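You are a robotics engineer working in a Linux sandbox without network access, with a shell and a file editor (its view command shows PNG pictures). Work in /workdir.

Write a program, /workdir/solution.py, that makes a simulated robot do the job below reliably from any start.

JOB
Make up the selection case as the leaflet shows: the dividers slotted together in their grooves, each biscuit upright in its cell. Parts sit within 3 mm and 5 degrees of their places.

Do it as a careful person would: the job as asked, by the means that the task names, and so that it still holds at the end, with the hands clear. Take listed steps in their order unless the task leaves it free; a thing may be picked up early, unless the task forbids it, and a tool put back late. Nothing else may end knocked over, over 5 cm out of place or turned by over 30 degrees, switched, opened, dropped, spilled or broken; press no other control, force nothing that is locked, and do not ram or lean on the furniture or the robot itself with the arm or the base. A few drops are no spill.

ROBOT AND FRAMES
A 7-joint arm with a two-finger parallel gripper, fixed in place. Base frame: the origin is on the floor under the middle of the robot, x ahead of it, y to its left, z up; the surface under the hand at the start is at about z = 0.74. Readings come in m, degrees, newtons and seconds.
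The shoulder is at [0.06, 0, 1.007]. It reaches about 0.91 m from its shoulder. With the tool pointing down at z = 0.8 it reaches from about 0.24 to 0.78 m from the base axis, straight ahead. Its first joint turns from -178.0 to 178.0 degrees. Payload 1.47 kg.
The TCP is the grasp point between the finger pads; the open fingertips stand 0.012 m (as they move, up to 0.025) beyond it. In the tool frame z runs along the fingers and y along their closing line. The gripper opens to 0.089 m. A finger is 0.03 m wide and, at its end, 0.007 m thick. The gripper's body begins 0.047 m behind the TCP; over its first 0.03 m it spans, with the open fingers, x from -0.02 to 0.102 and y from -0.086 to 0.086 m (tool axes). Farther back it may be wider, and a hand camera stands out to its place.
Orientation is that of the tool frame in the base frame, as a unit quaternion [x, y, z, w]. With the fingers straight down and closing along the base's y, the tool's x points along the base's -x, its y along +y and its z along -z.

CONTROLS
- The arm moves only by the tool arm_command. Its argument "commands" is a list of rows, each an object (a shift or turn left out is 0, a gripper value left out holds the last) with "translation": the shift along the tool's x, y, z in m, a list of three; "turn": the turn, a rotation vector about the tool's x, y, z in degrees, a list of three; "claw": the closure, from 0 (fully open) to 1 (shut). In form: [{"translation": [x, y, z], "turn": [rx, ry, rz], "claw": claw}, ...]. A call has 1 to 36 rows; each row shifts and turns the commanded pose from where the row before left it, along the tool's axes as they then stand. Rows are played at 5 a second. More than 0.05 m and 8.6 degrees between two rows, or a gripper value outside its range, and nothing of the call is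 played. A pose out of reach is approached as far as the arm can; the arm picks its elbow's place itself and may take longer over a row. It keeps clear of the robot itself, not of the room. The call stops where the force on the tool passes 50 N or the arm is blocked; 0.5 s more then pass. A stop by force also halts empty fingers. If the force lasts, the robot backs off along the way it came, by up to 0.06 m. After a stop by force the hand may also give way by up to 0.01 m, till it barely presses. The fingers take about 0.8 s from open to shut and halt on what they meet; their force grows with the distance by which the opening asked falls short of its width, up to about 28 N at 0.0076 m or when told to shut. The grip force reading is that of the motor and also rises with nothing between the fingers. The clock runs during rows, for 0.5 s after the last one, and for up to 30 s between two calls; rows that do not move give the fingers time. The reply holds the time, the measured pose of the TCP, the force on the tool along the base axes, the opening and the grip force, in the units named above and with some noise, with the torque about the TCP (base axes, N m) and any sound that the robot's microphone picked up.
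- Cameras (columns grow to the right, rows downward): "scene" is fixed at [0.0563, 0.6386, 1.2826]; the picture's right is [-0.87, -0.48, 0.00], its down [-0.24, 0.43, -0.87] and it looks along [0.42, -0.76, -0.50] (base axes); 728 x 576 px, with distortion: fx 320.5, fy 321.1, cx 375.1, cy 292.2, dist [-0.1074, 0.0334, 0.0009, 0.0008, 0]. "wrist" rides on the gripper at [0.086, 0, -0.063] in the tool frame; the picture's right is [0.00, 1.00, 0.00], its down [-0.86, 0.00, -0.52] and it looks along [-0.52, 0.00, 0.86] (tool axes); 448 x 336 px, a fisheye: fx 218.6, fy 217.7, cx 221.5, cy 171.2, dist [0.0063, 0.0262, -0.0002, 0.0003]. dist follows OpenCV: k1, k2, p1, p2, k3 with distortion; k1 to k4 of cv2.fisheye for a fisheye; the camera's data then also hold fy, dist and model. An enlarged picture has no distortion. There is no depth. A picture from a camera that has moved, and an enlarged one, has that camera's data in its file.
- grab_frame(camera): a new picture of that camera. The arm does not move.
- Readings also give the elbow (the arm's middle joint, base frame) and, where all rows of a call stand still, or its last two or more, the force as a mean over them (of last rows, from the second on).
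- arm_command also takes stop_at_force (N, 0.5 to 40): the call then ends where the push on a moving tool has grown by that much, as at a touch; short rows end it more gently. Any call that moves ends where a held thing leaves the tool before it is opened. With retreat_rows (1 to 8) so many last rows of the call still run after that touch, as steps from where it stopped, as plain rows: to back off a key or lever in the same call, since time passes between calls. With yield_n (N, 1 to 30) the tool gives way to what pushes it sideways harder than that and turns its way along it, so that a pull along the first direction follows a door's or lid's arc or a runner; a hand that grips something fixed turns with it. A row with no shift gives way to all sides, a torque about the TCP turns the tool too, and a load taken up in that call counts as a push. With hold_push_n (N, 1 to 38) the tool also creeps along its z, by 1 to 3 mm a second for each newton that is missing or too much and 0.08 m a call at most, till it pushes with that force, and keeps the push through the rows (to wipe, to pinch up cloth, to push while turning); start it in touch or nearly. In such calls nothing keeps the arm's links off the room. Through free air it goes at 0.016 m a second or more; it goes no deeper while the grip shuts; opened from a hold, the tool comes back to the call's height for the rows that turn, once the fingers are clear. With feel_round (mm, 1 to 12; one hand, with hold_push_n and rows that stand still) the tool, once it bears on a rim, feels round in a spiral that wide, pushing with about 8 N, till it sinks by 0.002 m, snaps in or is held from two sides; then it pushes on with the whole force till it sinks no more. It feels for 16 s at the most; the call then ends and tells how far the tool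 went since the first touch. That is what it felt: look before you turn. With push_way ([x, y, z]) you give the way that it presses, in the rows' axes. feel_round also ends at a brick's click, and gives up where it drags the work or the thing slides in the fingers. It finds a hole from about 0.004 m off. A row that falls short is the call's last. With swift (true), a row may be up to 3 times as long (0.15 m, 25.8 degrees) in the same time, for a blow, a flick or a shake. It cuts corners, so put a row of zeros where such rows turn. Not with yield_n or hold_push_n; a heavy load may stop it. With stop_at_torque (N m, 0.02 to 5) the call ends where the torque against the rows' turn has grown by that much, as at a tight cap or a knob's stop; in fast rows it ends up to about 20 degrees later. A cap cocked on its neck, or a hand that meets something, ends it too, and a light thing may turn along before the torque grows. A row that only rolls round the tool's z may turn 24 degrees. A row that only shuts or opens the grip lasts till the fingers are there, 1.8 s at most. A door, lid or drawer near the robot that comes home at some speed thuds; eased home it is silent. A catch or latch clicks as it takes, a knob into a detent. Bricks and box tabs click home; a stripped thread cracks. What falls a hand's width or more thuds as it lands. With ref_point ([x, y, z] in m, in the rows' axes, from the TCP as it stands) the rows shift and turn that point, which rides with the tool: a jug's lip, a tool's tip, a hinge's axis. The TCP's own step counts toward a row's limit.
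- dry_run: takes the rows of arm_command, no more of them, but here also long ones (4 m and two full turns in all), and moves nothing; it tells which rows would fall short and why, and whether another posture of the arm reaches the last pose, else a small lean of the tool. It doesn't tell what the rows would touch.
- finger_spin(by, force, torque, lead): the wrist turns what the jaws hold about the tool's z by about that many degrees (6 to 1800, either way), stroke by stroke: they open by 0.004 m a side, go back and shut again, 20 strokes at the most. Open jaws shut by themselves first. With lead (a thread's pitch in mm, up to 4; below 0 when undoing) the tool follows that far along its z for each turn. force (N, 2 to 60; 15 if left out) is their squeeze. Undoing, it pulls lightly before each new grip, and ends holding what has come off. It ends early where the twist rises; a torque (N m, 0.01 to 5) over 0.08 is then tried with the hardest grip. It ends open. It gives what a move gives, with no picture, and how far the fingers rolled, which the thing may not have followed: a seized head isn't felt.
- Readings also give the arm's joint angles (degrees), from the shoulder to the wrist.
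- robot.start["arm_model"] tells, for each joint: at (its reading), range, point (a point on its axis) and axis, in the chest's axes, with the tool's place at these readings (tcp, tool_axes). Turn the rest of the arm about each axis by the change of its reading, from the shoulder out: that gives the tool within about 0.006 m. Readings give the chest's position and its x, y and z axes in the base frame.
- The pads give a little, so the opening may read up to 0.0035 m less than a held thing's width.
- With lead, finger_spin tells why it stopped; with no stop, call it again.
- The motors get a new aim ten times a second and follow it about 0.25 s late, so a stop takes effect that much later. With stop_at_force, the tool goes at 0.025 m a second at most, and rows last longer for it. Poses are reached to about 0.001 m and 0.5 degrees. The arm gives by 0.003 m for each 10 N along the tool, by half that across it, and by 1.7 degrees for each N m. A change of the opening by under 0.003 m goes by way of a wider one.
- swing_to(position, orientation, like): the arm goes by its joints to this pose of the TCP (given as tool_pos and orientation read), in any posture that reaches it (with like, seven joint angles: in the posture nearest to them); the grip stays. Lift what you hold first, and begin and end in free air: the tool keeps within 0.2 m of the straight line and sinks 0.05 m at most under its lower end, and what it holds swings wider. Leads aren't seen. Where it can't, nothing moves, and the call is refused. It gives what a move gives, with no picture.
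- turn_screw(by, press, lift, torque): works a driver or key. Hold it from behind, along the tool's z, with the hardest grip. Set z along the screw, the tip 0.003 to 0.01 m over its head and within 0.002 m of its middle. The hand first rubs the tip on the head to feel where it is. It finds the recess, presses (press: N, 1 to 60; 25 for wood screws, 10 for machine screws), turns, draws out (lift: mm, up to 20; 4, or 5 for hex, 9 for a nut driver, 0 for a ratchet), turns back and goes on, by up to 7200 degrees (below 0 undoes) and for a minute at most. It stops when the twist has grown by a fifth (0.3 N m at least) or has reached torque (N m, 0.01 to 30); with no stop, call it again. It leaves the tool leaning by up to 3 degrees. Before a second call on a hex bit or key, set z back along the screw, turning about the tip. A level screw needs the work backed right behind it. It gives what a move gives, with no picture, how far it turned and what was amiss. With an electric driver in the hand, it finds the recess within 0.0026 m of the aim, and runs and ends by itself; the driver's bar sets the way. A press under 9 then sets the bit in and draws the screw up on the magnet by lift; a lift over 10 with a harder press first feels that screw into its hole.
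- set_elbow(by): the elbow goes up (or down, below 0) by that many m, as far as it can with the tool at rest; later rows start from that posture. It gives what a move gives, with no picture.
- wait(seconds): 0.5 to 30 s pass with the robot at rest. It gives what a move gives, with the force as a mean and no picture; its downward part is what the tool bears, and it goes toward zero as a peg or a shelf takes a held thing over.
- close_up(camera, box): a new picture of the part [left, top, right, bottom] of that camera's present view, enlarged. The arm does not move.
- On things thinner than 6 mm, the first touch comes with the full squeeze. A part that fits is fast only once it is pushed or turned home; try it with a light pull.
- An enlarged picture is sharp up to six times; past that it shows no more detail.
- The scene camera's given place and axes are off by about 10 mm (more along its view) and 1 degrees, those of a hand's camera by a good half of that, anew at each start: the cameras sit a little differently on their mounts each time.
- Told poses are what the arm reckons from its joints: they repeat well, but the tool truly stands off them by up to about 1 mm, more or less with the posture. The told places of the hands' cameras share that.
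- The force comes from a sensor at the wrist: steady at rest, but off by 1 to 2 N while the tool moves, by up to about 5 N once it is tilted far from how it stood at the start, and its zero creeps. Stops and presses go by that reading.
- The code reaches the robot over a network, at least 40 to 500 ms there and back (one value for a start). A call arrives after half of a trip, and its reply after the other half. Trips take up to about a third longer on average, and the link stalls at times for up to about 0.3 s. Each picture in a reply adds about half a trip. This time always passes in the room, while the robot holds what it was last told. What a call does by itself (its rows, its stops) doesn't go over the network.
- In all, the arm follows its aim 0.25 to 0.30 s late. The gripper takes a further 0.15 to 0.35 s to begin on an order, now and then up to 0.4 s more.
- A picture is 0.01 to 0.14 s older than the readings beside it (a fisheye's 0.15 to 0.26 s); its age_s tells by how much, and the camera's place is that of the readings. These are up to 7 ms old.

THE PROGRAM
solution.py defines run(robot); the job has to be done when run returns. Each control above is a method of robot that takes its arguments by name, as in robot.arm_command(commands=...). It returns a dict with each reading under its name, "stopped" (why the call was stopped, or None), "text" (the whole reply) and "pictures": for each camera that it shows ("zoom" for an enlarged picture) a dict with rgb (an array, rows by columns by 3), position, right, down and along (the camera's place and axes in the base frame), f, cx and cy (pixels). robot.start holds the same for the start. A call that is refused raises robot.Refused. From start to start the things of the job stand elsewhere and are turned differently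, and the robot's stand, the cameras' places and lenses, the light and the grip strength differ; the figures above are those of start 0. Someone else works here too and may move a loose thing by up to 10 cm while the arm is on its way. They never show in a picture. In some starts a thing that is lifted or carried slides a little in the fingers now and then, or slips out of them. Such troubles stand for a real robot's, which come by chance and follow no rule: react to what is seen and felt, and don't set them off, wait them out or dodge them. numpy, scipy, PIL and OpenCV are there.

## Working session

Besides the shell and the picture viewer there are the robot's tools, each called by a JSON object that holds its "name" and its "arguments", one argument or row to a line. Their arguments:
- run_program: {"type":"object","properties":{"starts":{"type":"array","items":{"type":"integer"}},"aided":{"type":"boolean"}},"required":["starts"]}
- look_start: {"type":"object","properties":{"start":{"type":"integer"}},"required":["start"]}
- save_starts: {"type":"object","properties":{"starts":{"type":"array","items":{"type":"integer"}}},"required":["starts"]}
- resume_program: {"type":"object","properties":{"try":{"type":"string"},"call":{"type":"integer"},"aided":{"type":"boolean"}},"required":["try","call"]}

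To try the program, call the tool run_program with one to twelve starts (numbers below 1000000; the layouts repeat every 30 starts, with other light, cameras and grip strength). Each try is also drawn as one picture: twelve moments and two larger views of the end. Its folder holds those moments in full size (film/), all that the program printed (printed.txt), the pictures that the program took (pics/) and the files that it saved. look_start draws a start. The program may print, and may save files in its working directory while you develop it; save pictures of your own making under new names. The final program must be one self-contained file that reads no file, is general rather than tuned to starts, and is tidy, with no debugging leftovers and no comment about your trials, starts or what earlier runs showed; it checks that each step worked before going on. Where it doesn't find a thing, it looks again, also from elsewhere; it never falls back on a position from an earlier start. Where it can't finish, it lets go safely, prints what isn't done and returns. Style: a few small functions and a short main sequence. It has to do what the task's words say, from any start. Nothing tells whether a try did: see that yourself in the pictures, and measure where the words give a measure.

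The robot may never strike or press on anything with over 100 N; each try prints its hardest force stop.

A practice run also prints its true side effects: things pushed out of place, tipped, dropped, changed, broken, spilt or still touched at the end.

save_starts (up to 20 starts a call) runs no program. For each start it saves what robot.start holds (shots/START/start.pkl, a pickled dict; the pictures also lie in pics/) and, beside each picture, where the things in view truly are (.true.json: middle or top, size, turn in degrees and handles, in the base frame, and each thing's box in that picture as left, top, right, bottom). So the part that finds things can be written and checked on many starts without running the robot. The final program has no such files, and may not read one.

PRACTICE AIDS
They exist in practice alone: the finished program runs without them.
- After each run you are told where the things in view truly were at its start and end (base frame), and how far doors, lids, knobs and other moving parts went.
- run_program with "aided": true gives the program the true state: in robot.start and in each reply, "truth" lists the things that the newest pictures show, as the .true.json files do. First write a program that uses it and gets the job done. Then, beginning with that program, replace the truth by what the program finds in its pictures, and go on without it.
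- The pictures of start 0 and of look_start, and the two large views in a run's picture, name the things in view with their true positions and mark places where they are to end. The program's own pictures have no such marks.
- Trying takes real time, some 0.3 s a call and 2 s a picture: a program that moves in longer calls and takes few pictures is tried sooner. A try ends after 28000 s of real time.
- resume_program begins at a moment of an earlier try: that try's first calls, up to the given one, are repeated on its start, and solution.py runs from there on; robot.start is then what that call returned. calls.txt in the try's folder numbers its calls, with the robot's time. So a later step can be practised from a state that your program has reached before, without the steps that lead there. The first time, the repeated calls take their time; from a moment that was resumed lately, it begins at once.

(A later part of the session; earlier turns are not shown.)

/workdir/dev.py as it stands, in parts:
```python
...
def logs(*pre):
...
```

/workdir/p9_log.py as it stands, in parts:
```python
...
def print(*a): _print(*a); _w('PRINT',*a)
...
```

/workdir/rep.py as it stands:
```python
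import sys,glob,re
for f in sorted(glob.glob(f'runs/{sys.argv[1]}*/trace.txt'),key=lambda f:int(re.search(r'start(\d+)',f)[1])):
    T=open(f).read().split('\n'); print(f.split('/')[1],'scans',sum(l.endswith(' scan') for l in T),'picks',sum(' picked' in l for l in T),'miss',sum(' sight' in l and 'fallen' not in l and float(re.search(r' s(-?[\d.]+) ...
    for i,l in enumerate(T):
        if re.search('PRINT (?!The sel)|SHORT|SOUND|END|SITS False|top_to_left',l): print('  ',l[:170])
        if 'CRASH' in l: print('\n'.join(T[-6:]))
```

{"name": "run_program", "arguments": {
  "starts": [31,32,33,34,35,37,40,41,42,46,48,49],
  "aided": true
}}

```text
start 31: the program ran to its end; ended at 826 s after 452 calls; force stops 0; side effects: none; picture: runs/014_start31/film.png
truly, at the start (base frame, m): selection case middle [0.594, 0.262, 0.755], turned -94.0 degrees; cream divider middle [0.533, 0.494, 0.76], turned -97.0 degrees; cream divider middle [0.572, 0.489, 0.76], turned -97.0 degrees; black divider middle [0.612, 0.484, 0.76], turned -97.0 degrees; black divider middle [0.652, 0.48, 0.76], turned -97.0 degrees; iced gem middle [0.428, 0.309, 0.754], turned 7.0 degrees; chocolate cup middle [0.356, 0.217, 0.754], turned -145.0 degrees; pistachio macaron middle [0.508, 0.075, 0.757], turned 169.0 degrees; jam drop middle [0.587, -0.146, 0.754], turned -158.0 degrees; lemon round middle [0.729, -0.124, 0.754], turned 49.0 degrees; jam drop middle [0.374, 0.059, 0.754], turned -135.0 degrees; pistachio macaron middle [0.764, -0.036, 0.754], turned 180.0 degrees; chocolate cup middle [0.434, -0.073, 0.754], turned -74.0 degrees; iced gem middle [0.607, 0.052, 0.757], turned 152.0 degrees; baking tray middle [0.593, -0.002, 0.744], turned -90.0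 degrees
truly, at the end (base frame, m): selection case middle [0.593, 0.263, 0.755], turned -94.0 degrees; cream divider middle [0.624, 0.261, 0.758], turned -94.0 degrees; cream divider middle [0.562, 0.265, 0.758], turned -94.0 degrees; black divider middle [0.591, 0.232, 0.758], turned 176.0 degrees; black divider middle [0.595, 0.294, 0.758], turned 176.0 degrees; iced gem middle [0.65, 0.196, 0.759], turned 6.0 degrees; chocolate cup middle [0.532, 0.267, 0.759], turned -150.0 degrees; pistachio macaron middle [0.527, 0.206, 0.759], turned 164.0 degrees; jam drop middle [0.597, 0.326, 0.759], turned -163.0 degrees; lemon round middle [0.593, 0.263, 0.759], turned 46.0 degrees; jam drop middle [0.589, 0.202, 0.759], turned -138.0 degrees; pistachio macaron middle [0.659, 0.321, 0.759], turned -104.0 degrees; chocolate cup middle [0.655, 0.259, 0.759], turned -80.0 degrees; iced gem middle [0.535, 0.327, 0.759], turned 147.0 degrees; baking tray middle [0.593, -0.002, 0.744], turned -90.0 degrees; selection leaflet middle [0.834, 0.222, 0.873], turned -92.0 degrees
cream divider for place (0, -0.5): the fingers did not get hold of it
black divider for place (0.5, 0): stopped in row 1: the held thing left the tool; the commanded pose is now the measured one
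black divider for place (0.5, 0): the fingers did not get hold of it
black divider for place (0.5, 0): the divider does not go into its grooves
pistachio biscuit for place (-1, 1): stopped in row 5: the held thing left the tool; the commanded pose is now the measured one
The selection case is made up.

start 32: the program ran to its end; ended at 575 s after 353 calls; force stops 0; side effects: none; picture: runs/014_start32/film.png
truly, at the start (base frame, m): selection case middle [0.611, 0.048, 0.755], turned -77.0 degrees; cream divider middle [0.566, 0.282, 0.76], turned -85.0 degrees; cream divider middle [0.605, 0.286, 0.76], turned -85.0 degrees; black divider middle [0.645, 0.289, 0.76], turned -85.0 degrees; black divider middle [0.685, 0.293, 0.76], turned -85.0 degrees; iced gem middle [0.369, -0.186, 0.754], turned -41.0 degrees; chocolate cup middle [0.398, -0.309, 0.754], turned -53.0 degrees; pistachio macaron middle [0.536, -0.273, 0.757], turned 110.0 degrees; jam drop middle [0.416, -0.095, 0.754], turned 74.0 degrees; lemon round middle [0.63, -0.284, 0.757], turned -7.0 degrees; jam drop middle [0.856, -0.208, 0.754], turned 109.0 degrees; pistachio macaron middle [0.428, 0.125, 0.754], turned -31.0 degrees; chocolate cup middle [0.443, 0.034, 0.754], turned 13.0 degrees; iced gem middle [0.596, -0.198, 0.757], turned 102.0 degrees; divider rack middle [0.625, 0.288, 0.748], turned -85.0 degrees; fuse cap middle [0.528, 0.461, 0.751], turned 90.0 degrees
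truly, at the end (base frame, m): selection case middle [0.611, 0.048, 0.755], turned -78.0 degrees; cream divider middle [0.58, 0.041, 0.758], turned -78.0 degrees; cream divider middle [0.641, 0.055, 0.758], turned -78.0 degrees; black divider middle [0.617, 0.018, 0.758], turned -168.0 degrees; black divider middle [0.604, 0.078, 0.758], turned 12.0 degrees; iced gem middle [0.685, 0.0, 0.759], turned -28.0 degrees; chocolate cup middle [0.671, 0.062, 0.759], turned -42.0 degrees; pistachio macaron middle [0.658, 0.121, 0.759], turned 122.0 degrees; jam drop middle [0.598, 0.108, 0.759], turned 88.0 degrees; lemon round middle [0.61, 0.049, 0.759], turned 68.0 degrees; jam drop middle [0.624, -0.013, 0.759], turned 172.0 degrees; pistachio macaron middle [0.564, -0.026, 0.759], turned -20.0 degrees; chocolate cup middle [0.55, 0.035, 0.759], turned 24.0 degrees; iced gem middle [0.537, 0.095, 0.759], turned 114.0 degrees; baking tray middle [0.593, -0.202, 0.744], turned -90.0 degrees; selection leaflet middle [0.848, 0.055, 0.873], turned -90.0 degrees
jam biscuit for place (1, 0): stopped in row 3: the held thing left the tool; the commanded pose is now the measured one
The selection case is made up.

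start 33: the program ran to its end; ended at 666 s after 369 calls; force stops 0; side effects: none; picture: runs/014_start33/film.png
truly, at the start (base frame, m): selection case middle [0.52, 0.055, 0.755], turned -79.0 degrees; cream divider middle [0.585, 0.308, 0.76], turned -103.0 degrees; cream divider middle [0.624, 0.299, 0.76], turned -103.0 degrees; black divider middle [0.663, 0.29, 0.76], turned -103.0 degrees; black divider middle [0.702, 0.281, 0.76], turned -103.0 degrees; iced gem middle [0.594, -0.185, 0.757], turned 3.0 degrees; chocolate cup middle [0.52, -0.132, 0.757], turned 127.0 degrees; pistachio macaron middle [0.671, -0.114, 0.757], turned -133.0 degrees; jam drop middle [0.804, -0.248, 0.754], turned -8.0 degrees; lemon round middle [0.546, -0.256, 0.757], turned -115.0 degrees; jam drop middle [0.689, -0.026, 0.754], turned -131.0 degrees; pistachio macaron middle [0.575, -0.338, 0.754], turned 118.0 degrees; chocolate cup middle [0.365, -0.284, 0.754], turned 36.0 degrees; iced gem middle [0.397, -0.108, 0.754], turned 75.0 degrees; baking tray middle [0.593, -0.202, 0.744], turned -90.0 degrees
truly, at the end (base frame, m): selection case middle [0.52, 0.055, 0.755], turned -79.0 degrees; cream divider middle [0.489, 0.05, 0.758], turned -79.0 degrees; cream divider middle [0.551, 0.061, 0.758], turned -79.0 degrees; black divider middle [0.526, 0.025, 0.758], turned -169.0 degrees; black divider middle [0.514, 0.086, 0.758], turned 11.0 degrees; iced gem middle [0.448, 0.104, 0.759], turned 45.0 degrees; chocolate cup middle [0.459, 0.043, 0.759], turned 138.0 degrees; pistachio macaron middle [0.472, -0.017, 0.759], turned -121.0 degrees; jam drop middle [0.508, 0.116, 0.759], turned -67.0 degrees; lemon round middle [0.521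, 0.055, 0.759], turned -46.0 degrees; jam drop middle [0.533, -0.006, 0.759], turned -119.0 degrees; pistachio macaron middle [0.57, 0.129, 0.759], turned 130.0 degrees; chocolate cup middle [0.581, 0.067, 0.759], turned 45.0 degrees; iced gem middle [0.592, 0.006, 0.759], turned 87.0 degrees; baking tray middle [0.593, -0.202, 0.744], turned -90.0 degrees; selection leaflet middle [0.869, 0.041, 0.873], turned -88.0 degrees
gem biscuit for place (1, 1): stopped in row 12: the held thing left the tool; the commanded pose is now the measured one
gem biscuit for place (1, 1): stopped in row 5: the held thing left the tool; the commanded pose is now the measured one
gem biscuit for place (1, 1): stopped in row 1: the held thing left the tool; the commanded pose is now the measured one
The selection case is made up.

start 34: the program ran to its end; ended at 632 s after 408 calls; force stops 0; side effects: none; picture: runs/014_start34/film.png
truly, at the start (base frame, m): selection case middle [0.583, 0.085, 0.755], turned -89.0 degrees; cream divider middle [0.523, 0.304, 0.76], turned -60.0 degrees; cream divider middle [0.558, 0.324, 0.76], turned -60.0 degrees; black divider middle [0.593, 0.344, 0.76], turned -60.0 degrees; black divider middle [0.627, 0.364, 0.76], turned -60.0 degrees; iced gem middle [0.581, -0.158, 0.757], turned 78.0 degrees; chocolate cup middle [0.349, -0.233, 0.754], turned 18.0 degrees; pistachio macaron middle [0.649, -0.211, 0.757], turned 101.0 degrees; jam drop middle [0.57, -0.24, 0.757], turned 124.0 degrees; lemon round middle [0.764, -0.16, 0.754], turned 139.0 degrees; jam drop middle [0.383, 0.074, 0.754], turned 130.0 degrees; pistachio macaron middle [0.753, -0.279, 0.754], turned -117.0 degrees; chocolate cup middle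 [0.4, -0.012, 0.754], turned 108.0 degrees; iced gem middle [0.511, -0.17, 0.757], turned -15.0 degrees; divider rack middle [0.575, 0.334, 0.748], turned -60.0 degrees; fuse cap middle [0.528, 0.511, 0.751], turned 90.0 degrees
truly, at the end (base frame, m): selection case middle [0.582, 0.085, 0.755], turned -89.0 degrees; cream divider middle [0.614, 0.085, 0.758], turned -89.0 degrees; cream divider middle [0.551, 0.084, 0.758], turned -89.0 degrees; black divider middle [0.582, 0.116, 0.758], turned 1.0 degrees; black divider middle [0.583, 0.054, 0.758], turned 1.0 degrees; iced gem middle [0.519, 0.145, 0.759], turned 80.0 degrees; chocolate cup middle [0.645, 0.087, 0.759], turned 18.0 degrees; pistachio macaron middle [0.521, 0.023, 0.759], turned 102.0 degrees; jam drop middle [0.581, 0.146, 0.759], turned 125.0 degrees; lemon round middle [0.582, 0.085, 0.759], turned -144.0 degrees; jam drop middle [0.583, 0.024, 0.759], turned 128.0 degrees; pistachio macaron middle [0.643, 0.146, 0.759], turned -46.0 degrees; chocolate cup middle [0.52, 0.084, 0.759], turned 108.0 degrees; iced gem middle [0.645, 0.022, 0.759], turned -10.0 degrees; baking tray middle [0.593, -0.152, 0.744], turned -90.0 degrees; selection leaflet middle [0.846, 0.111, 0.873], turned -89.0 degrees
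gem biscuit for place (-1, -1): stopped in row 5: the held thing left the tool; the commanded pose is now the measured one
The selection case is made up.

start 35: the program ran to its end; ended at 525 s after 332 calls; force stops 0; side effects: none; picture: runs/014_start35/film.png
truly, at the start (base frame, m): selection case middle [0.596, 0.208, 0.755], turned -90.0 degrees; cream divider middle [0.469, 0.462, 0.76], turned -97.0 degrees; cream divider middle [0.508, 0.457, 0.76], turned -97.0 degrees; black divider middle [0.548, 0.452, 0.76], turned -97.0 degrees; black divider middle [0.588, 0.448, 0.76], turned -97.0 degrees; iced gem middle [0.439, 0.187, 0.754], turned 117.0 degrees; chocolate cup middle [0.331, 0.026, 0.754], turned 0.0 degrees; pistachio macaron middle [0.851, -0.171, 0.754], turned -107.0 degrees; jam drop middle [0.563, -0.135, 0.757], turned -44.0 degrees; lemon round middle [0.69, -0.106, 0.757], turned -84.0 degrees; jam drop middle [0.364, 0.123, 0.754], turned 131.0 degrees; pistachio macaron middle [0.669, 0.03, 0.757], turned 11.0 degrees; chocolate cup middle [0.521, -0.009, 0.757], turned 5.0 degrees; iced gem middle [0.419, -0.05, 0.754], turned 12.0 degrees; divider rack middle [0.528, 0.455, 0.748], turned -97.0 degrees; fuse cap middle [0.528, 0.611, 0.751], turned 90.0 degrees
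truly, at the end (base frame, m): selection case middle [0.595, 0.208, 0.755], turned -90.0 degrees; cream divider middle [0.627, 0.208, 0.758], turned -90.0 degrees; cream divider middle [0.564, 0.208, 0.758], turned -90.0 degrees; black divider middle [0.595, 0.177, 0.758], turned -180.0 degrees; black divider middle [0.595, 0.239, 0.758], turned -180.0 degrees; iced gem middle [0.534, 0.269, 0.759], turned 119.0 degrees; chocolate cup middle [0.658, 0.209, 0.759], turned 0.0 degrees; pistachio macaron middle [0.658, 0.269, 0.759], turned -35.0 degrees; jam drop middle [0.595, 0.269, 0.759], turned -44.0 degrees; lemon round middle [0.595, 0.207, 0.759], turned -33.0 degrees; jam drop middle [0.596, 0.146, 0.759], turned 131.0 degrees; pistachio macaron middle [0.534, 0.146, 0.759], turned 12.0 degrees; chocolate cup middle [0.533, 0.207, 0.759], turned 6.0 degrees; iced gem middle [0.658, 0.145, 0.759], turned 11.0 degrees; baking tray middle [0.594, -0.045, 0.744], turned -90.0 degrees; selection leaflet middle [0.841, 0.189, 0.873], turned -86.0 degrees
jam biscuit for place (-1, 0): the fingers did not get hold of it
The selection case is made up.

start 37: the program ran to its end; ended at 591 s after 362 calls; force stops 0; side effects: none; picture: runs/014_start37/film.png
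truly, at the start (base frame, m): selection case middle [0.63, 0.256, 0.755], turned -87.0 degrees; cream divider middle [0.422, 0.475, 0.76], turned -70.0 degrees; cream divider middle [0.459, 0.489, 0.76], turned -70.0 degrees; black divider middle [0.497, 0.503, 0.76], turned -70.0 degrees; black divider middle [0.534, 0.517, 0.76], turned -70.0 degrees; iced gem middle [0.527, 0.069, 0.757], turned 131.0 degrees; chocolate cup middle [0.343, 0.077, 0.754], turned 148.0 degrees; pistachio macaron middle [0.59, 0.002, 0.757], turned -96.0 degrees; jam drop middle [0.561, -0.077, 0.757], turned -150.0 degrees; lemon round middle [0.809, -0.048, 0.754], turned 48.0 degrees; jam drop middle [0.407, -0.048, 0.754], turned -66.0 degrees; pistachio macaron middle [0.38, 0.184, 0.754], turned 172.0 degrees; chocolate cup middle [0.604, 0.062, 0.757], turned 90.0 degrees; iced gem middle [0.657, -0.038, 0.757], turned -98.0 degrees; baking tray middle [0.593, -0.002, 0.744], turned -90.0 degrees
truly, at the end (base frame, m): selection case middle [0.629, 0.257, 0.755], turned -87.0 degrees; cream divider middle [0.66, 0.258, 0.758], turned -87.0 degrees; cream divider middle [0.597, 0.256, 0.758], turned -87.0 degrees; black divider middle [0.627, 0.288, 0.758], turned 3.0 degrees; black divider middle [0.63, 0.226, 0.758], turned 2.0 degrees; iced gem middle [0.565, 0.315, 0.759], turned 134.0 degrees; chocolate cup middle [0.691, 0.26, 0.759], turned 150.0 degrees; pistachio macaron middle [0.57, 0.191, 0.759], turned -95.0 degrees; jam drop middle [0.626, 0.317, 0.759], turned -147.0 degrees; lemon round middle [0.631, 0.256, 0.759], turned 123.0 degrees; jam drop middle [0.632, 0.195, 0.759], turned -63.0 degrees; pistachio macaron middle [0.688, 0.321, 0.759], turned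 173.0 degrees; chocolate cup middle [0.567, 0.254, 0.759], turned 93.0 degrees; iced gem middle [0.695, 0.197, 0.759], turned -97.0 degrees; baking tray middle [0.593, -0.002, 0.744], turned -90.0 degrees
cream divider for place (0, 0.5): stopped in row 9: the held thing left the tool; the commanded pose is now the measured one
cream divider for place (0, 0.5): the fingers did not get hold of it
cream divider for place (0, 0.5): the fingers did not get hold of it
The selection case is made up.

start 40: the program ran to its end; ended at 472 s after 306 calls; force stops 0; side effects: none; picture: runs/014_start40/film.png
truly, at the start (base frame, m): selection case middle [0.592, 0.099, 0.755], turned 101.0 degrees; cream divider middle [0.487, 0.351, 0.76], turned -88.0 degrees; cream divider middle [0.527, 0.352, 0.76], turned -88.0 degrees; black divider middle [0.567, 0.354, 0.76], turned -88.0 degrees; black divider middle [0.607, 0.355, 0.76], turned -88.0 degrees; iced gem middle [0.718, -0.212, 0.757], turned -40.0 degrees; chocolate cup middle [0.763, 0.074, 0.754], turned -22.0 degrees; pistachio macaron middle [0.631, -0.108, 0.757], turned 44.0 degrees; jam drop middle [0.615, -0.288, 0.754], turned 171.0 degrees; lemon round middle [0.421, -0.158, 0.754], turned -13.0 degrees; jam drop middle [0.901, -0.215, 0.754], turned -26.0 degrees; pistachio macaron middle [0.446, -0.26, 0.754], turned 57.0 degrees; chocolate cup middle [0.401, -0.008, 0.754], turned 121.0 degrees; iced gem middle [0.547, -0.104, 0.757], turned 50.0 degrees; baking tray middle [0.643, -0.152, 0.744], turned -90.0 degrees
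truly, at the end (base frame, m): selection case middle [0.592, 0.098, 0.755], turned 101.0 degrees; cream divider middle [0.561, 0.092, 0.758], turned -79.0 degrees; cream divider middle [0.623, 0.104, 0.758], turned -79.0 degrees; black divider middle [0.586, 0.128, 0.758], turned 11.0 degrees; black divider middle [0.598, 0.068, 0.758], turned -169.0 degrees; iced gem middle [0.665, 0.048, 0.759], turned -29.0 degrees; chocolate cup middle [0.653, 0.11, 0.759], turned -10.0 degrees; pistachio macaron middle [0.544, 0.025, 0.759], turned 55.0 degrees; jam drop middle [0.605, 0.036, 0.759], turned -178.0 degrees; lemon round middle [0.593, 0.098, 0.759], turned 59.0 degrees; jam drop middle [0.582, 0.16, 0.759], turned -35.0 degrees; pistachio macaron middle [0.642, 0.171, 0.759], turned 67.0 degrees; chocolate cup middle [0.532, 0.089, 0.759], turned 179.0 degrees; iced gem middle [0.52, 0.146, 0.759], turned 63.0 degrees; baking tray middle [0.643, -0.152, 0.744], turned -90.0 degrees; divider rack middle [0.548, 0.353, 0.748], turned -89.0 degrees
The selection case is made up.

start 41: the program ran to its end; ended at 608 s after 358 calls; force stops 0; side effects: none; picture: runs/014_start41/film.png
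truly, at the start (base frame, m): selection case middle [0.656, 0.055, 0.755], turned -95.0 degrees; cream divider middle [0.602, 0.279, 0.76], turned -84.0 degrees; cream divider middle [0.641, 0.283, 0.76], turned -84.0 degrees; black divider middle [0.681, 0.287, 0.76], turned -84.0 degrees; black divider middle [0.721, 0.291, 0.76], turned -84.0 degrees; iced gem middle [0.727, -0.227, 0.757], turned -39.0 degrees; chocolate cup middle [0.483, 0.205, 0.754], turned -93.0 degrees; pistachio macaron middle [0.568, -0.27, 0.757], turned 7.0 degrees; jam drop middle [0.464, -0.266, 0.754], turned -155.0 degrees; lemon round middle [0.427, -0.123, 0.754], turned 161.0 degrees; jam drop middle [0.713, -0.111, 0.757], turned 141.0 degrees; pistachio macaron middle [0.443, -0.028, 0.754], turned -85.0 degrees; chocolate cup middle [0.589, -0.2, 0.757], turned -97.0 degrees; iced gem middle [0.922, -0.129, 0.754], turned 53.0 degrees; baking tray middle [0.643, -0.202, 0.744], turned -90.0 degrees
truly, at the end (base frame, m): selection case middle [0.654, 0.055, 0.755], turned -95.0 degrees; cream divider middle [0.686, 0.052, 0.758], turned -95.0 degrees; cream divider middle [0.623, 0.058, 0.758], turned -95.0 degrees; black divider middle [0.651, 0.024, 0.758], turned -6.0 degrees; black divider middle [0.657, 0.086, 0.758], turned 174.0 degrees; iced gem middle [0.6, 0.121, 0.759], turned -22.0 degrees; chocolate cup middle [0.593, 0.062, 0.759], turned -99.0 degrees; pistachio macaron middle [0.587, 0.0, 0.759], turned 3.0 degrees; jam drop middle [0.66, 0.117, 0.759], turned -160.0 degrees; lemon round middle [0.654, 0.055, 0.759], turned 157.0 degrees; jam drop middle [0.648, -0.007, 0.759], turned 137.0 degrees; pistachio macaron middle [0.721, 0.113, 0.759],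 turned -89.0 degrees; chocolate cup middle [0.715, 0.05, 0.759], turned -104.0 degrees; iced gem middle [0.71, -0.014, 0.759], turned 88.0 degrees; baking tray middle [0.643, -0.202, 0.744], turned -90.0 degrees; divider rack middle [0.66, 0.285, 0.748], turned -84.0 degrees
cream divider for place (0, 0.5): stopped in row 5: the held thing left the tool; the commanded pose is now the measured one
gem biscuit for place (1, 1): stopped in row 5: the held thing left the tool; the commanded pose is now the measured one
The selection case is made up.

start 42: the program ran to its end; ended at 512 s after 290 calls; force stops 0; side effects: none; picture: runs/014_start42/film.png
truly, at the start (base frame, m): selection case middle [0.599, 0.097, 0.755], turned -88.0 degrees; cream divider middle [0.424, 0.343, 0.76], turned -82.0 degrees; cream divider middle [0.463, 0.348, 0.76], turned -82.0 degrees; black divider middle [0.503, 0.353, 0.76], turned -82.0 degrees; black divider middle [0.543, 0.359, 0.76], turned -82.0 degrees; iced gem middle [0.805, -0.103, 0.754], turned -165.0 degrees; chocolate cup middle [0.399, -0.135, 0.754], turned 112.0 degrees; pistachio macaron middle [0.662, -0.188, 0.757], turned 149.0 degrees; jam drop middle [0.52, -0.222, 0.757], turned -159.0 degrees; lemon round middle [0.373, 0.013, 0.754], turned -126.0 degrees; jam drop middle [0.59, -0.116, 0.757], turned 84.0 degrees; pistachio macaron middle [0.524, -0.302, 0.754], turned -30.0 degrees; chocolate cup middle [0.385, 0.093, 0.754], turned -22.0 degrees; iced gem middle [0.516, -0.118, 0.757], turned 149.0 degrees; divider rack middle [0.483, 0.351, 0.748], turned -82.0 degrees; fuse cap middle [0.528, 0.511, 0.751], turned 90.0 degrees
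truly, at the end (base frame, m): selection case middle [0.6, 0.097, 0.755], turned -88.0 degrees; cream divider middle [0.631, 0.098, 0.758], turned -88.0 degrees; cream divider middle [0.569, 0.096, 0.758], turned -88.0 degrees; black divider middle [0.599, 0.128, 0.758], turned 2.0 degrees; black divider middle [0.601, 0.066, 0.758], turned 2.0 degrees; iced gem middle [0.666, 0.037, 0.759], turned -93.0 degrees; chocolate cup middle [0.538, 0.095, 0.759], turned 114.0 degrees; pistachio macaron middle [0.54, 0.033, 0.759], turned 150.0 degrees; jam drop middle [0.598, 0.158, 0.759], turned -157.0 degrees; lemon round middle [0.599, 0.098, 0.759], turned -63.0 degrees; jam drop middle [0.602, 0.034, 0.759], turned 85.0 degrees; pistachio macaron middle [0.661, 0.16, 0.759], turned -30.0 degrees; chocolate cup middle [0.662, 0.099, 0.759], turned -20.0 degrees; iced gem middle [0.537, 0.156, 0.759], turned 150.0 degrees; baking tray middle [0.593, -0.152, 0.744], turned -90.0 degrees; selection leaflet middle [0.861, 0.176, 0.873], turned -90.0 degrees
The selection case is made up.

start 46: the program ran to its end; ended at 429 s after 286 calls; force stops 0; side effects: none; picture: runs/014_start46/film.png
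truly, at the start (base frame, m): selection case middle [0.514, 0.248, 0.755], turned -96.0 degrees; cream divider middle [0.451, 0.538, 0.76], turned -109.0 degrees; cream divider middle [0.488, 0.525, 0.76], turned -109.0 degrees; black divider middle [0.526, 0.512, 0.76], turned -109.0 degrees; black divider middle [0.564, 0.499, 0.76], turned -109.0 degrees; iced gem middle [0.4, -0.061, 0.754], turned 72.0 degrees; chocolate cup middle [0.579, 0.083, 0.757], turned -109.0 degrees; pistachio macaron middle [0.676, 0.052, 0.757], turned -141.0 degrees; jam drop middle [0.367, 0.06, 0.754], turned -114.0 degrees; lemon round middle [0.577, -0.139, 0.754], turned 32.0 degrees; jam drop middle [0.663, 0.144, 0.754], turned 83.0 degrees; pistachio macaron middle [0.566, -0.014, 0.757], turned -49.0 degrees; chocolate cup middle [0.437, 0.08, 0.754], turned 133.0 degrees; iced gem middle [0.676, 0.304, 0.754], turned 158.0 degrees; divider rack middle [0.507, 0.519, 0.748], turned -109.0 degrees; baking tray middle [0.593, -0.002, 0.744], turned -90.0 degrees
truly, at the end (base frame, m): selection case middle [0.514, 0.248, 0.755], turned -95.0 degrees; cream divider middle [0.545, 0.245, 0.758], turned -95.0 degrees; cream divider middle [0.483, 0.251, 0.758], turned -95.0 degrees; black divider middle [0.517, 0.279, 0.758], turned 175.0 degrees; black divider middle [0.511, 0.217, 0.758], turned 175.0 degrees; iced gem middle [0.57, 0.182, 0.759], turned 68.0 degrees; chocolate cup middle [0.453, 0.255, 0.759], turned -114.0 degrees; pistachio macaron middle [0.447, 0.195, 0.759], turned -149.0 degrees; jam drop middle [0.52, 0.31, 0.759], turned -120.0 degrees; lemon round middle [0.514, 0.249, 0.759], turned 27.0 degrees; jam drop middle [0.508, 0.188, 0.759],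 turned 77.0 degrees; pistachio macaron middle [0.581, 0.304, 0.759], turned -54.0 degrees; chocolate cup middle [0.576, 0.242, 0.759], turned 128.0 degrees; iced gem middle [0.457, 0.316, 0.759], turned 142.0 degrees; baking tray middle [0.593, -0.002, 0.744], turned -90.0 degrees
The selection case is made up.

start 48: the program ran to its end; ended at 672 s after 297 calls; force stops 0; side effects: none; picture: runs/014_start48/film.png
truly, at the start (base frame, m): selection case middle [0.732, 0.205, 0.755], turned -2.0 degrees; cream divider middle [0.504, 0.419, 0.76], turned -61.0 degrees; cream divider middle [0.539, 0.438, 0.76], turned -61.0 degrees; black divider middle [0.574, 0.458, 0.76], turned -61.0 degrees; black divider middle [0.609, 0.477, 0.76], turned -61.0 degrees; iced gem middle [0.67, -0.129, 0.757], turned 1.0 degrees; chocolate cup middle [0.687, 0.013, 0.757], turned -65.0 degrees; pistachio macaron middle [0.463, -0.1, 0.754], turned 55.0 degrees; jam drop middle [0.487, -0.185, 0.754], turned -81.0 degrees; lemon round middle [0.732, -0.055, 0.757], turned 64.0 degrees; jam drop middle [0.667, -0.187, 0.754], turned 81.0 degrees; pistachio macaron middle [0.451, 0.059, 0.754], turned 164.0 degrees; chocolate cup middle [0.466, 0.187, 0.754], turned -15.0 degrees; iced gem middle [0.766, 0.018, 0.757], turned 26.0 degrees; baking tray middle [0.693, -0.052, 0.744], turned -90.0 degrees
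truly, at the end (base frame, m): selection case middle [0.732, 0.22, 0.755], turned -2.0 degrees; cream divider middle [0.733, 0.252, 0.758], turned -2.0 degrees; cream divider middle [0.731, 0.189, 0.758], turned -2.0 degrees; black divider middle [0.577, 0.459, 0.76], turned -58.0 degrees; black divider middle [0.611, 0.478, 0.76], turned -58.0 degrees; iced gem middle [0.67, -0.129, 0.757], turned 1.0 degrees; chocolate cup middle [0.687, 0.013, 0.757], turned -65.0 degrees; pistachio macaron middle [0.463, -0.1, 0.754], turned 55.0 degrees; jam drop middle [0.487, -0.185, 0.754], turned -81.0 degrees; lemon round middle [0.732, -0.055, 0.757], turned 64.0 degrees; jam drop middle [0.667, -0.187, 0.754], turned 81.0 degrees; pistachio macaron middle [0.451, 0.059, 0.754], turned 164.0 degrees; chocolate cup middle [0.466, 0.187, 0.754], turned -15.0 degrees; iced gem middle [0.766, 0.018, 0.757], turned 26.0 degrees; baking tray middle [0.693, -0.052, 0.744], turned -90.0 degrees
black divider for place (0.5, 0): the hand cannot get there
black divider for place (0.5, 0): the hand cannot get there
black divider for place (0.5, 0): the hand cannot get there
black divider for place (0.5, 0): the hand cannot get there
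black divider for place (0.5, 0): the hand cannot get there
black divider for place (0.5, 0): the hand cannot get there
black divider for place (0.5, 0): the hand cannot get there
black divider for place (0.5, 0): the hand cannot get there
black divider for place (0.5, 0): the hand cannot get there
black divider for place (0.5, 0): the hand cannot get there
black divider for place (0.5, 0): the fingers did not get hold of it
black divider for place (0.5, 0): the hand cannot get there
Stopped: the biscuits cannot go in without the dividers
Not done: black divider for place (0.5, 0), black divider for place (-0.5, 0), lemon biscuit for place (0, 0), jam biscuit for place (-1, 0), jam biscuit for place (1, 0), chocolate biscuit for place (0, 1), chocolate biscuit for place (0, -1), pistachio biscuit for place (-1, 1), pistachio biscuit for place (1, -1), gem biscuit for place (1, 1), gem biscuit for place (-1, -1)

start 49: the program ran to its end; ended at 514 s after 328 calls; force stops 0; side effects: none; picture: runs/014_start49/film.png
truly, at the start (base frame, m): selection case middle [0.656, 0.182, 0.755], turned -91.0 degrees; cream divider middle [0.478, 0.394, 0.76], turned -75.0 degrees; cream divider middle [0.516, 0.405, 0.76], turned -75.0 degrees; black divider middle [0.555, 0.415, 0.76], turned -75.0 degrees; black divider middle [0.593, 0.426, 0.76], turned -75.0 degrees; iced gem middle [0.716, -0.052, 0.757], turned 90.0 degrees; chocolate cup middle [0.394, 0.038, 0.754], turned -122.0 degrees; pistachio macaron middle [0.645, -0.075, 0.757], turned 178.0 degrees; jam drop middle [0.445, -0.137, 0.754], turned 105.0 degrees; lemon round middle [0.916, -0.049, 0.754], turned 177.0 degrees; jam drop middle [0.503, 0.183, 0.754], turned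 -17.0 degrees; pistachio macaron middle [0.822, -0.132, 0.754], turned -28.0 degrees; chocolate cup middle [0.707, 0.035, 0.757], turned -124.0 degrees; iced gem middle [0.599, 0.013, 0.757], turned -10.0 degrees; divider rack middle [0.535, 0.41, 0.748], turned -75.0 degrees; baking tray middle [0.643, -0.052, 0.744], turned -90.0 degrees
truly, at the end (base frame, m): selection case middle [0.656, 0.182, 0.755], turned -91.0 degrees; cream divider middle [0.687, 0.182, 0.758], turned -91.0 degrees; cream divider middle [0.624, 0.183, 0.758], turned -91.0 degrees; black divider middle [0.656, 0.213, 0.758], turned -1.0 degrees; black divider middle [0.655, 0.151, 0.758], turned -1.0 degrees; iced gem middle [0.716, 0.118, 0.759], turned 89.0 degrees; chocolate cup middle [0.717, 0.181, 0.759], turned -124.0 degrees; pistachio macaron middle [0.594, 0.12, 0.759], turned 177.0 degrees; jam drop middle [0.655, 0.119, 0.759], turned 104.0 degrees; lemon round middle [0.656, 0.183, 0.759], turned -114.0 degrees; jam drop middle [0.656, 0.242, 0.759], turned -18.0 degrees; pistachio macaron middle [0.719, 0.244, 0.759], turned 40.0 degrees; chocolate cup middle [0.594, 0.184, 0.759], turned -124.0 degrees; iced gem middle [0.595, 0.246, 0.759], turned -12.0 degrees; baking tray middle [0.643, -0.052, 0.744], turned -90.0 degrees
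pistachio biscuit for place (-1, 1): the fingers did not get hold of it
pistachio biscuit for place (-1, 1): the arm fell short of its aim
pistachio biscuit for place (-1, 1): the arm fell short of its aim
pistachio biscuit for place (-1, 1): the arm fell short of its aim
pistachio biscuit for place (-1, 1): the arm fell short of its aim
pistachio biscuit for place (-1, 1): the arm fell short of its aim
pistachio biscuit for place (-1, 1): the arm fell short of its aim
pistachio biscuit for place (-1, 1): the arm fell short of its aim
pistachio biscuit for place (-1, 1): the arm fell short of its aim
pistachio biscuit for place (-1, 1): the arm fell short of its aim
pistachio biscuit for place (-1, 1): the arm fell short of its aim
pistachio biscuit for place (-1, 1): the arm fell short of its aim
Not done: pistachio biscuit for place (-1, 1)
```

```bash
cd /workdir && python3 rep.py 014 | grep -v "hand cannot\|fell short" | cut -c1-150
```

```text
014_start31 scans 7 picks 18 miss 1
    104.1   SITS False cream [ 1.   0.7 33. ] s0.30
    115.3 PRINT cream divider for place (0, -0.5): the fingers did not get hold of it
    164.3 PRINT black divider for place (0.5, 0): stopped in row 1: the held thing left the tool; the commanded pose is now the measured one
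    208.0 PRINT black divider for place (0.5, 0): the fingers did not get hold of it
    271.1   SITS False black [-10.1  -1.1   8.8] s0.40
    329.2 PRINT black divider for place (0.5, 0): the divider does not go into its grooves
    615.0 PRINT pistachio biscuit for place (-1, 1): stopped in row 5: the held thing left the tool; the commanded pose is now the measured one
    663.0   SITS False pistachio [-1.9  1.1  1.5] s0.34
    687.6   SITS False pistachio [-2.   0.3  1.3] s0.32
    825.4 END [0.2 0.2 0.2 0.2 0.  0.9 1.2 0.9 0.4 0.6 0.5 2.2 1. ] tilt 0.0 cpu 85
014_start32 scans 2 picks 16 miss 0
    286.4   SITS False jam [-2.2  0.4  0.4] s0.44
    297.7 PRINT jam biscuit for place (1, 0): stopped in row 3: the held thing left the tool; the commanded pose is now the measured one
    324.1   SITS False jam [-2.2  0.3  0. ] s0.45
    505.2   SITS False gem [-1.6 -1.4 -0.2] s0.33
    574.5 END [0.9 0.6 0.6 0.5 1.4 0.4 0.7 0.4 1.3 0.9 0.9 0.9 0.5] tilt 0.0 cpu 29
014_start33 scans 4 picks 16 miss 0
    455.6 PRINT gem biscuit for place (1, 1): stopped in row 12: the held thing left the tool; the commanded pose is now the measured one
    496.1 PRINT gem biscuit for place (1, 1): stopped in row 5: the held thing left the tool; the commanded pose is now the measured one
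    535.0 PRINT gem biscuit for place (1, 1): stopped in row 1: the held thing left the tool; the commanded pose is now the measured one
    587.4   SITS False gem [-3.1 -1.4 -0.6] s0.33
    665.0 END [1.1 0.6 0.6 0.4 1.  1.2 0.2 0.2 0.2 1.2 1.6 0.7 0.7] tilt 0.0 cpu 29
014_start34 scans 3 picks 18 miss 0
    400.3   SITS False pistachio [ 2.  -0.3  2.8] s0.33
    451.6   SITS False gem [-1.1  1.7 -0.2] s0.30
    506.4   SITS False gem [-2.1  1.1  0.5] s0.30
    530.3   SITS False gem [-2.4  0.4 -0.7] s0.29
    541.3 PRINT gem biscuit for place (-1, -1): stopped in row 5: the held thing left the tool; the commanded pose is now the measured one
    573.5   SITS False jam [-2.7  0.2  0. ] s0.28
    573.5   SITS False pistachio [-2.7 -1.1  0. ] s0.30
    578.8   SITS False jam [-2.9 -0.5  0.2] s0.40
    606.2   SITS False pistachio [-3.3 -1.6  2.3] s0.31
    631.4 END [0.5 1.1 0.5 0.5 0.  1.  1.  0.1 1.4 1.1 2.1 0.9 2.1] tilt 0.0 cpu 34
014_start35 scans 2 picks 15 miss 0
    214.2   SITS False jam [1.  1.8 1.7] s0.35
    226.5 PRINT jam biscuit for place (-1, 0): the fingers did not get hold of it
    490.6   SITS False gem [-2.2  0.5 -0.4] s0.29
    524.3 END [0.  1.  0.  0.  1.  1.  1.  1.  1.4 1.  1.4 1.4 1.4] tilt 0.0 cpu 28
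014_start37 scans 4 picks 15 miss 4
     46.1 PRINT cream divider for place (0, 0.5): stopped in row 9: the held thing left the tool; the commanded pose is now the measured one
     79.2   top_to_left [  0.4858   0.4189   0.77   -78.5   ]
     90.4 PRINT cream divider for place (0, 0.5): the fingers did not get hold of it
    121.9   top_to_left [  0.4865   0.4191   0.77   -78.45  ]
    131.8 PRINT cream divider for place (0, 0.5): the fingers did not get hold of it
    163.7   top_to_left [  0.4865   0.4171   0.748  102.05  ]
    188.0   top_to_left [ 0.6432  0.2535  0.77   92.75  ]
    590.5 END [1.2 0.6 0.4 0.6 2.2 0.3 1.9 0.3 0.3 0.9 1.2 1.3 1.6] tilt 0.0 cpu 58
014_start40 scans 1 picks 14 miss 0
    472.3 END [0.6 0.6 0.4 0.4 1.  1.6 2.2 3.  0.2 1.1 1.  1.2 1. ] tilt 0.0 cpu 19
014_start41 scans 3 picks 15 miss 0
     52.9 PRINT cream divider for place (0, 0.5): stopped in row 5: the held thing left the tool; the commanded pose is now the measured one
    372.8   SITS False chocolate [-1.2 -1.8 -0.2] s0.58
    474.7 PRINT gem biscuit for place (1, 1): stopped in row 5: the held thing left the tool; the commanded pose is now the measured one
    598.4   SITS False pistachio [2.3 1.1 0. ] s0.33
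    608.0 END [0.3 1.2 0.3 0.3 0.  0.6 0.6 1.8 0.9 1.4 1.6 2.6 1.9] tilt 0.0 cpu 37
014_start42 scans 1 picks 13 miss 0
    511.8 END [0.1 0.1 0.1 0.1 1.4 1.1 1.  0.2 0.2 0.2 1.6 1.4 1.9] tilt 0.0 cpu 18
014_start46 scans 1 picks 13 miss 0
    429.0 END [0.3 0.3 0.3 0.3 1.  1.9 0.6 1.8 0.6 3.4 0.4 1.  1.2] tilt 0.0 cpu 18
014_start48 scans 12 picks 13 miss 0
    618.5 PRINT black divider for place (0.5, 0): the fingers did not get hold of it
    667.1 PRINT Stopped: the biscuits cannot go in without the dividers
    671.3 PRINT Not done: black divider for place (0.5, 0), black divider for place (-0.5, 0), lemon biscuit for place (0, 0), jam biscuit for place (
    671.3 END [  1.    0.1 300.4 268.3 275.  409.2 424.3 273.1 151.2 315.7 354.4 263.5 172.8] tilt 0.0 cpu 152
014_start49 scans 12 picks 14 miss 0
    471.7   SITS False pistachio [-2.   1.7  0. ] s0.35
    477.3   SITS False pistachio [-2.6  1.6  1.9] s0.35
    487.8 PRINT pistachio biscuit for place (-1, 1): the fingers did not get hold of it
    502.2 SHORT time_s: 502.2
    503.1 SHORT time_s: 503.1
    504.0 SHORT time_s: 504.0
    504.9 SHORT time_s: 504.9
    505.8 SHORT time_s: 505.8
    506.7 SHORT time_s: 506.7
    507.6 SHORT time_s: 507.6
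    508.5 SHORT time_s: 508.5
    509.4 SHORT time_s: 509.4
    510.3 SHORT time_s: 510.3
    511.2 SHORT time_s: 511.2
    513.9 PRINT Not done: pistachio biscuit for place (-1, 1)
    513.9 END [1.1 0.5 0.5 0.5 1.  1.  2.3 0.9 1.  1.5 1.1 0.9 1.3] tilt 0.0 cpu 19
```

```bash
cd /workdir && grep -A14 "INSTALL ('pistachio', -1, 1" runs/014_start46/trace.txt | cut -c1-170; grep -A14 "INSTALL ('chocolate', 0, 1" runs/014_start40/trace.txt | cut -c1-170; grep -A30 LOOK_OVER runs/014_start46/trace.txt | cut -c1-150;  grep -A30 LOOK_OVER runs/014_start40/trace.txt | grep -v measure | cut -c1-150
```

```text
 298.9 INSTALL ('pistachio', -1, 1, 0)
 302.6   sight 51 pistachio [0.6762 0.051  0.742  0.    ] s0.44 err [ 0.2 -1.  -2. ] dyaw -0.0 tilt 0
 304.3   measure 52 install pistachio [0.6764 0.0508 0.7433 0.    ] s0.31 err [ 0.4 -1.2 -0.7] dyaw -0.0 tilt 0
 310.0    lower [-0.1 -0.2 -0.4] [-0.2, -0.3, 0.3]
 313.1   picked [  0.6763   0.0506   0.7824 -89.919    0.0001   0.162 ] 0.04 14.2
 316.0   measure 53 install case [ 0.5148  0.2483  0.74   84.3   ] s0.29 err [0.8 0.3 0. ] dyaw 0.3 tilt 0
 321.8    lower [ 0.2  1.4 -0.6] [0.1, -0.3, 0.2]
 326.5   sight 54 pistachio [ 0.4476  0.1939  0.746  84.3   ] s0.42 err [ 0.6 -1.1  0. ] dyaw 0.0 tilt 0
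 328.2   measure 55 install case [ 0.5148  0.2478  0.74   84.35  ] s0.34 err [ 0.8 -0.2  0. ] dyaw 0.3 tilt 0
 328.2   measure 55 install pistachio [ 0.4476  0.1932  0.7479 84.3   ] s0.35 err [ 0.6 -1.8  1.9] dyaw 0.0 tilt 0
 328.2   SITS True pistachio [ 1.  -0.5  1.9] s0.35
 328.2 INSTALL ('pistachio', 1, -1, 0)
 332.1   sight 56 pistachio [ 0.5662 -0.0145  0.742   0.    ] s0.42 err [ 0.2 -0.5 -2. ] dyaw 0.0 tilt 0
 333.8   measure 57 install pistachio [ 0.5662 -0.0149  0.7433  0.    ] s0.35 err [ 0.2 -0.9 -0.7] dyaw 0.0 tilt 0
 338.2    lower [ 0.5  0.8 -0.1] [-0.2, -0.2, 0.4]
 277.9 INSTALL ('chocolate', 0, 1, 0)
 282.4   sight 43 chocolate [ 0.4015 -0.0082  0.742   0.    ] s0.49 err [ 0.5 -0.2  2. ] dyaw 0.0 tilt 0
 284.1   measure 44 install chocolate [ 0.4008 -0.0089  0.7383  0.    ] s0.43 err [-0.2 -0.9 -1.7] dyaw 0.0 tilt 0
 289.7    lower [-0.2 -0.4 -0.1] [-0.1, -0.2, 0.0]
 293.3   picked [ 0.4006 -0.0093  0.7775 39.8781 -0.0391 -0.1077] 0.039 16.6
 296.3   measure 45 install case [  0.5922   0.0985   0.74   101.1   ] s0.42 err [0.2 0.5 0. ] dyaw 0.1 tilt 0
 302.3    lower [-0.2  0.8 -1.2] [-0.3, -0.1, 0.3]
 306.8   sight 46 chocolate [  0.5312   0.088    0.746  101.1   ] s0.59 err [0.2 0.  0. ] dyaw -0.0 tilt 0
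 308.4   measure 47 install case [  0.5918   0.0982   0.74   101.    ] s0.37 err [-0.2  0.2  0. ] dyaw -0.0 tilt 0
 308.4   measure 47 install chocolate [  0.5314   0.0879   0.746  101.1   ] s0.37 err [ 0.4 -0.1  0. ] dyaw -0.0 tilt 0
 308.4   SITS True chocolate [ 1.4 -0.8  0. ] s0.37
 308.4 INSTALL ('chocolate', 0, -1, 0)
 312.6   sight 48 chocolate [0.763  0.0745 0.742  0.    ] s0.58 err [-0.   0.5  2. ] dyaw 0.0 tilt 0
 314.3   measure 49 install chocolate [0.7632 0.0736 0.7387 0.    ] s0.45 err [ 0.2 -0.4 -1.3] dyaw 0.0 tilt 0
 319.9    lower [ 0.  -0.4 -0.1] [-0.1, 0.0, 0.3]
 415.5   LOOK_OVER
 425.9   measure 72 look_over case [ 0.514   0.2468  0.74   84.7   ] s0.42 err [-0.  -1.2  0. ] dyaw -0.3 tilt 0
 425.9   measure 72 look_over lemon [ 0.5145  0.2475  0.746  84.7   ] s0.48 err [ 0.5 -1.5  0. ] dyaw 0.0 tilt 0
 425.9   SITS True lemon [ 0.7 -0.5  0. ] s0.48
 425.9   measure 72 look_over jam [ 0.5079  0.1869  0.746  84.7   ] s0.31 err [-0.1 -1.1  0. ] dyaw 0.0 tilt 0
 425.9   SITS True jam [1.8 0.5 0. ] s0.31
 425.9   measure 72 look_over jam [ 0.5199  0.3083  0.746  84.7   ] s0.44 err [-0.1 -1.7  0. ] dyaw 0.0 tilt 0
 425.9   SITS True jam [-0.2 -0.2  0. ] s0.44
 425.9   measure 72 look_over chocolate [ 0.4526  0.2532  0.746  84.7   ] s0.34 err [-0.4 -1.8  0. ] dyaw 0.0 tilt 0
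 425.9   SITS True chocolate [ 0.7 -0.3  0. ] s0.34
 425.9   measure 72 look_over chocolate [ 0.5756  0.2398  0.746  84.7   ] s0.38 err [-0.4 -2.2  0. ] dyaw -0.0 tilt 0
 425.9   SITS True chocolate [-1.3 -0.   0. ] s0.38
 425.9   measure 72 look_over pistachio [ 0.4462  0.193   0.746  84.7   ] s0.36 err [-0.8 -2.   0. ] dyaw 0.0 tilt 0
 425.9   SITS True pistachio [2.2 0.5 0. ] s0.36
 425.9   measure 72 look_over pistachio [ 0.5811  0.3033  0.746  84.7   ] s0.34 err [ 0.1 -0.7  0. ] dyaw -0.0 tilt 0
 425.9   SITS True pistachio [0.5 0.4 0. ] s0.34
 425.9   measure 72 look_over gem [ 0.4573  0.3145  0.746  84.7   ] s0.31 err [ 0.3 -1.5  0. ] dyaw -0.0 tilt 0
 425.9   SITS True gem [0.2 0.7 0. ] s0.31
 425.9   measure 72 look_over gem [ 0.5701  0.1808  0.746  84.7   ] s0.23 err [ 0.1 -1.2  0. ] dyaw 0.0 tilt 0
 425.9   SITS True gem [ 1.5 -0.   0. ] s0.23
 429.0 PRINT The selection case is made up.
 429.0 END [0.3 0.3 0.3 0.3 1.  1.9 0.6 1.8 0.6 3.4 0.4 1.  1.2] tilt 0.0 cpu 18
 459.7   LOOK_OVER
 469.9   SITS True lemon [-0.5 -1.1  0. ] s0.42
 469.9   SITS True jam [-2.4  0.   0. ] s0.28
 469.9   SITS True jam [ 1.4 -0.9  0. ] s0.31
 469.9   SITS True chocolate [ 1.5 -0.9  0. ] s0.37
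 469.9   SITS True chocolate [-0.3 -0.3  0. ] s0.36
 469.9   SITS True pistachio [-0.7  0.   0. ] s0.30
 469.9   SITS True pistachio [-0.5 -0.5  0. ] s0.31
 469.9   SITS True gem [-0.9 -0.2  0. ] s0.26
 469.9   SITS True gem [-1.5 -0.   0. ] s0.21
 472.3 PRINT The selection case is made up.
 472.3 END [0.6 0.6 0.4 0.4 1.  1.6 2.2 3.  0.2 1.1 1.  1.2 1. ] tilt 0.0 cpu 19
```

```bash
cd /workdir && python3 - <<'E'
from dev import *
L=logs('014_start46')['014_start46']
for t in L[-1]['truth'][:7:3]: print(t)
E
grep -A12 "487.8 PRINT" runs/014_start49/trace.txt | cut -c1-260; grep -B8 "487.8 PRINT" runs/014_start49/trace.txt | cut -c1-200
```

```text
{'name': 'selection case', 'centre': [0.514, 0.248, 0.755], 'size': [0.2, 0.2, 0.03], 'yaw': -95.0, 'tilt': 0, 'foot_top_z': [0.74, 0.77]}
{'name': 'black divider', 'centre': [0.517, 0.279, 0.758], 'size': [0.189, 0.004, 0.024], 'yaw': 175.0, 'tilt': 0, 'foot_top_z': [0.746, 0.77]}
{'name': 'chocolate cup', 'centre': [0.453, 0.255, 0.759], 'size': [0.041, 0.041, 0.027], 'yaw': -114.0, 'tilt': 0, 'foot_top_z': [0.746, 0.773]}
 487.8 PRINT pistachio biscuit for place (-1, 1): the fingers did not get hold of it
 487.8 scan
 502.2 SHORT time_s: 502.2
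tool_pos: [0.6003, -0.2555, 1.0188]
orientation: [0.701, 0.701, 0.091, -0.094]
ft_force: [0.1, 0.6, 0.0]
torque: [-0.1, 0.03, 0.03]
gripper_width: 0.0429
grasp_force: 0.0
joint angles: [-175.4, -60.0, 91.1, 57.5, 72.8, 117.1, -142.8]
elbow: [0.318, -0.0321, 1.1521]
out of reach, approa [-175.4, -60.0, 91.1, 57.5, 72.8, 117.1, -142.8]
 502.2 PRINT pistachio biscuit for place (-1, 1): the arm fell short of its aim
 471.7   measure 74 look_over gem [ 0.7157  0.1179  0.746  89.15  ] s0.26 err [-0.3 -0.1  0. ] dyaw 0.0 tilt 0
 471.7   SITS True gem [-1.5  0.5  0. ] s0.26
 471.7 INSTALL ('pistachio', -1, 1, 0)
 475.5   sight 75 pistachio [ 0.5914  0.1197  0.746  89.15  ] s0.42 err [-0.6 -0.3  0. ] dyaw -0.0 tilt 0
 477.3   measure 76 install case [ 0.656   0.1828  0.74   89.05  ] s0.35 err [0.  0.8 0. ] dyaw 0.1 tilt 0
 477.3   measure 76 install pistachio [ 0.5914  0.1192  0.7479 89.15  ] s0.35 err [-0.6 -0.8  1.9] dyaw -0.0 tilt 0
 477.3   SITS False pistachio [-2.6  1.6  1.9] s0.35
 481.7    lower [1.9 0.6 3.8] [-0.5, 0.0, 1.0]
 487.8 PRINT pistachio biscuit for place (-1, 1): the fingers did not get hold of it
```

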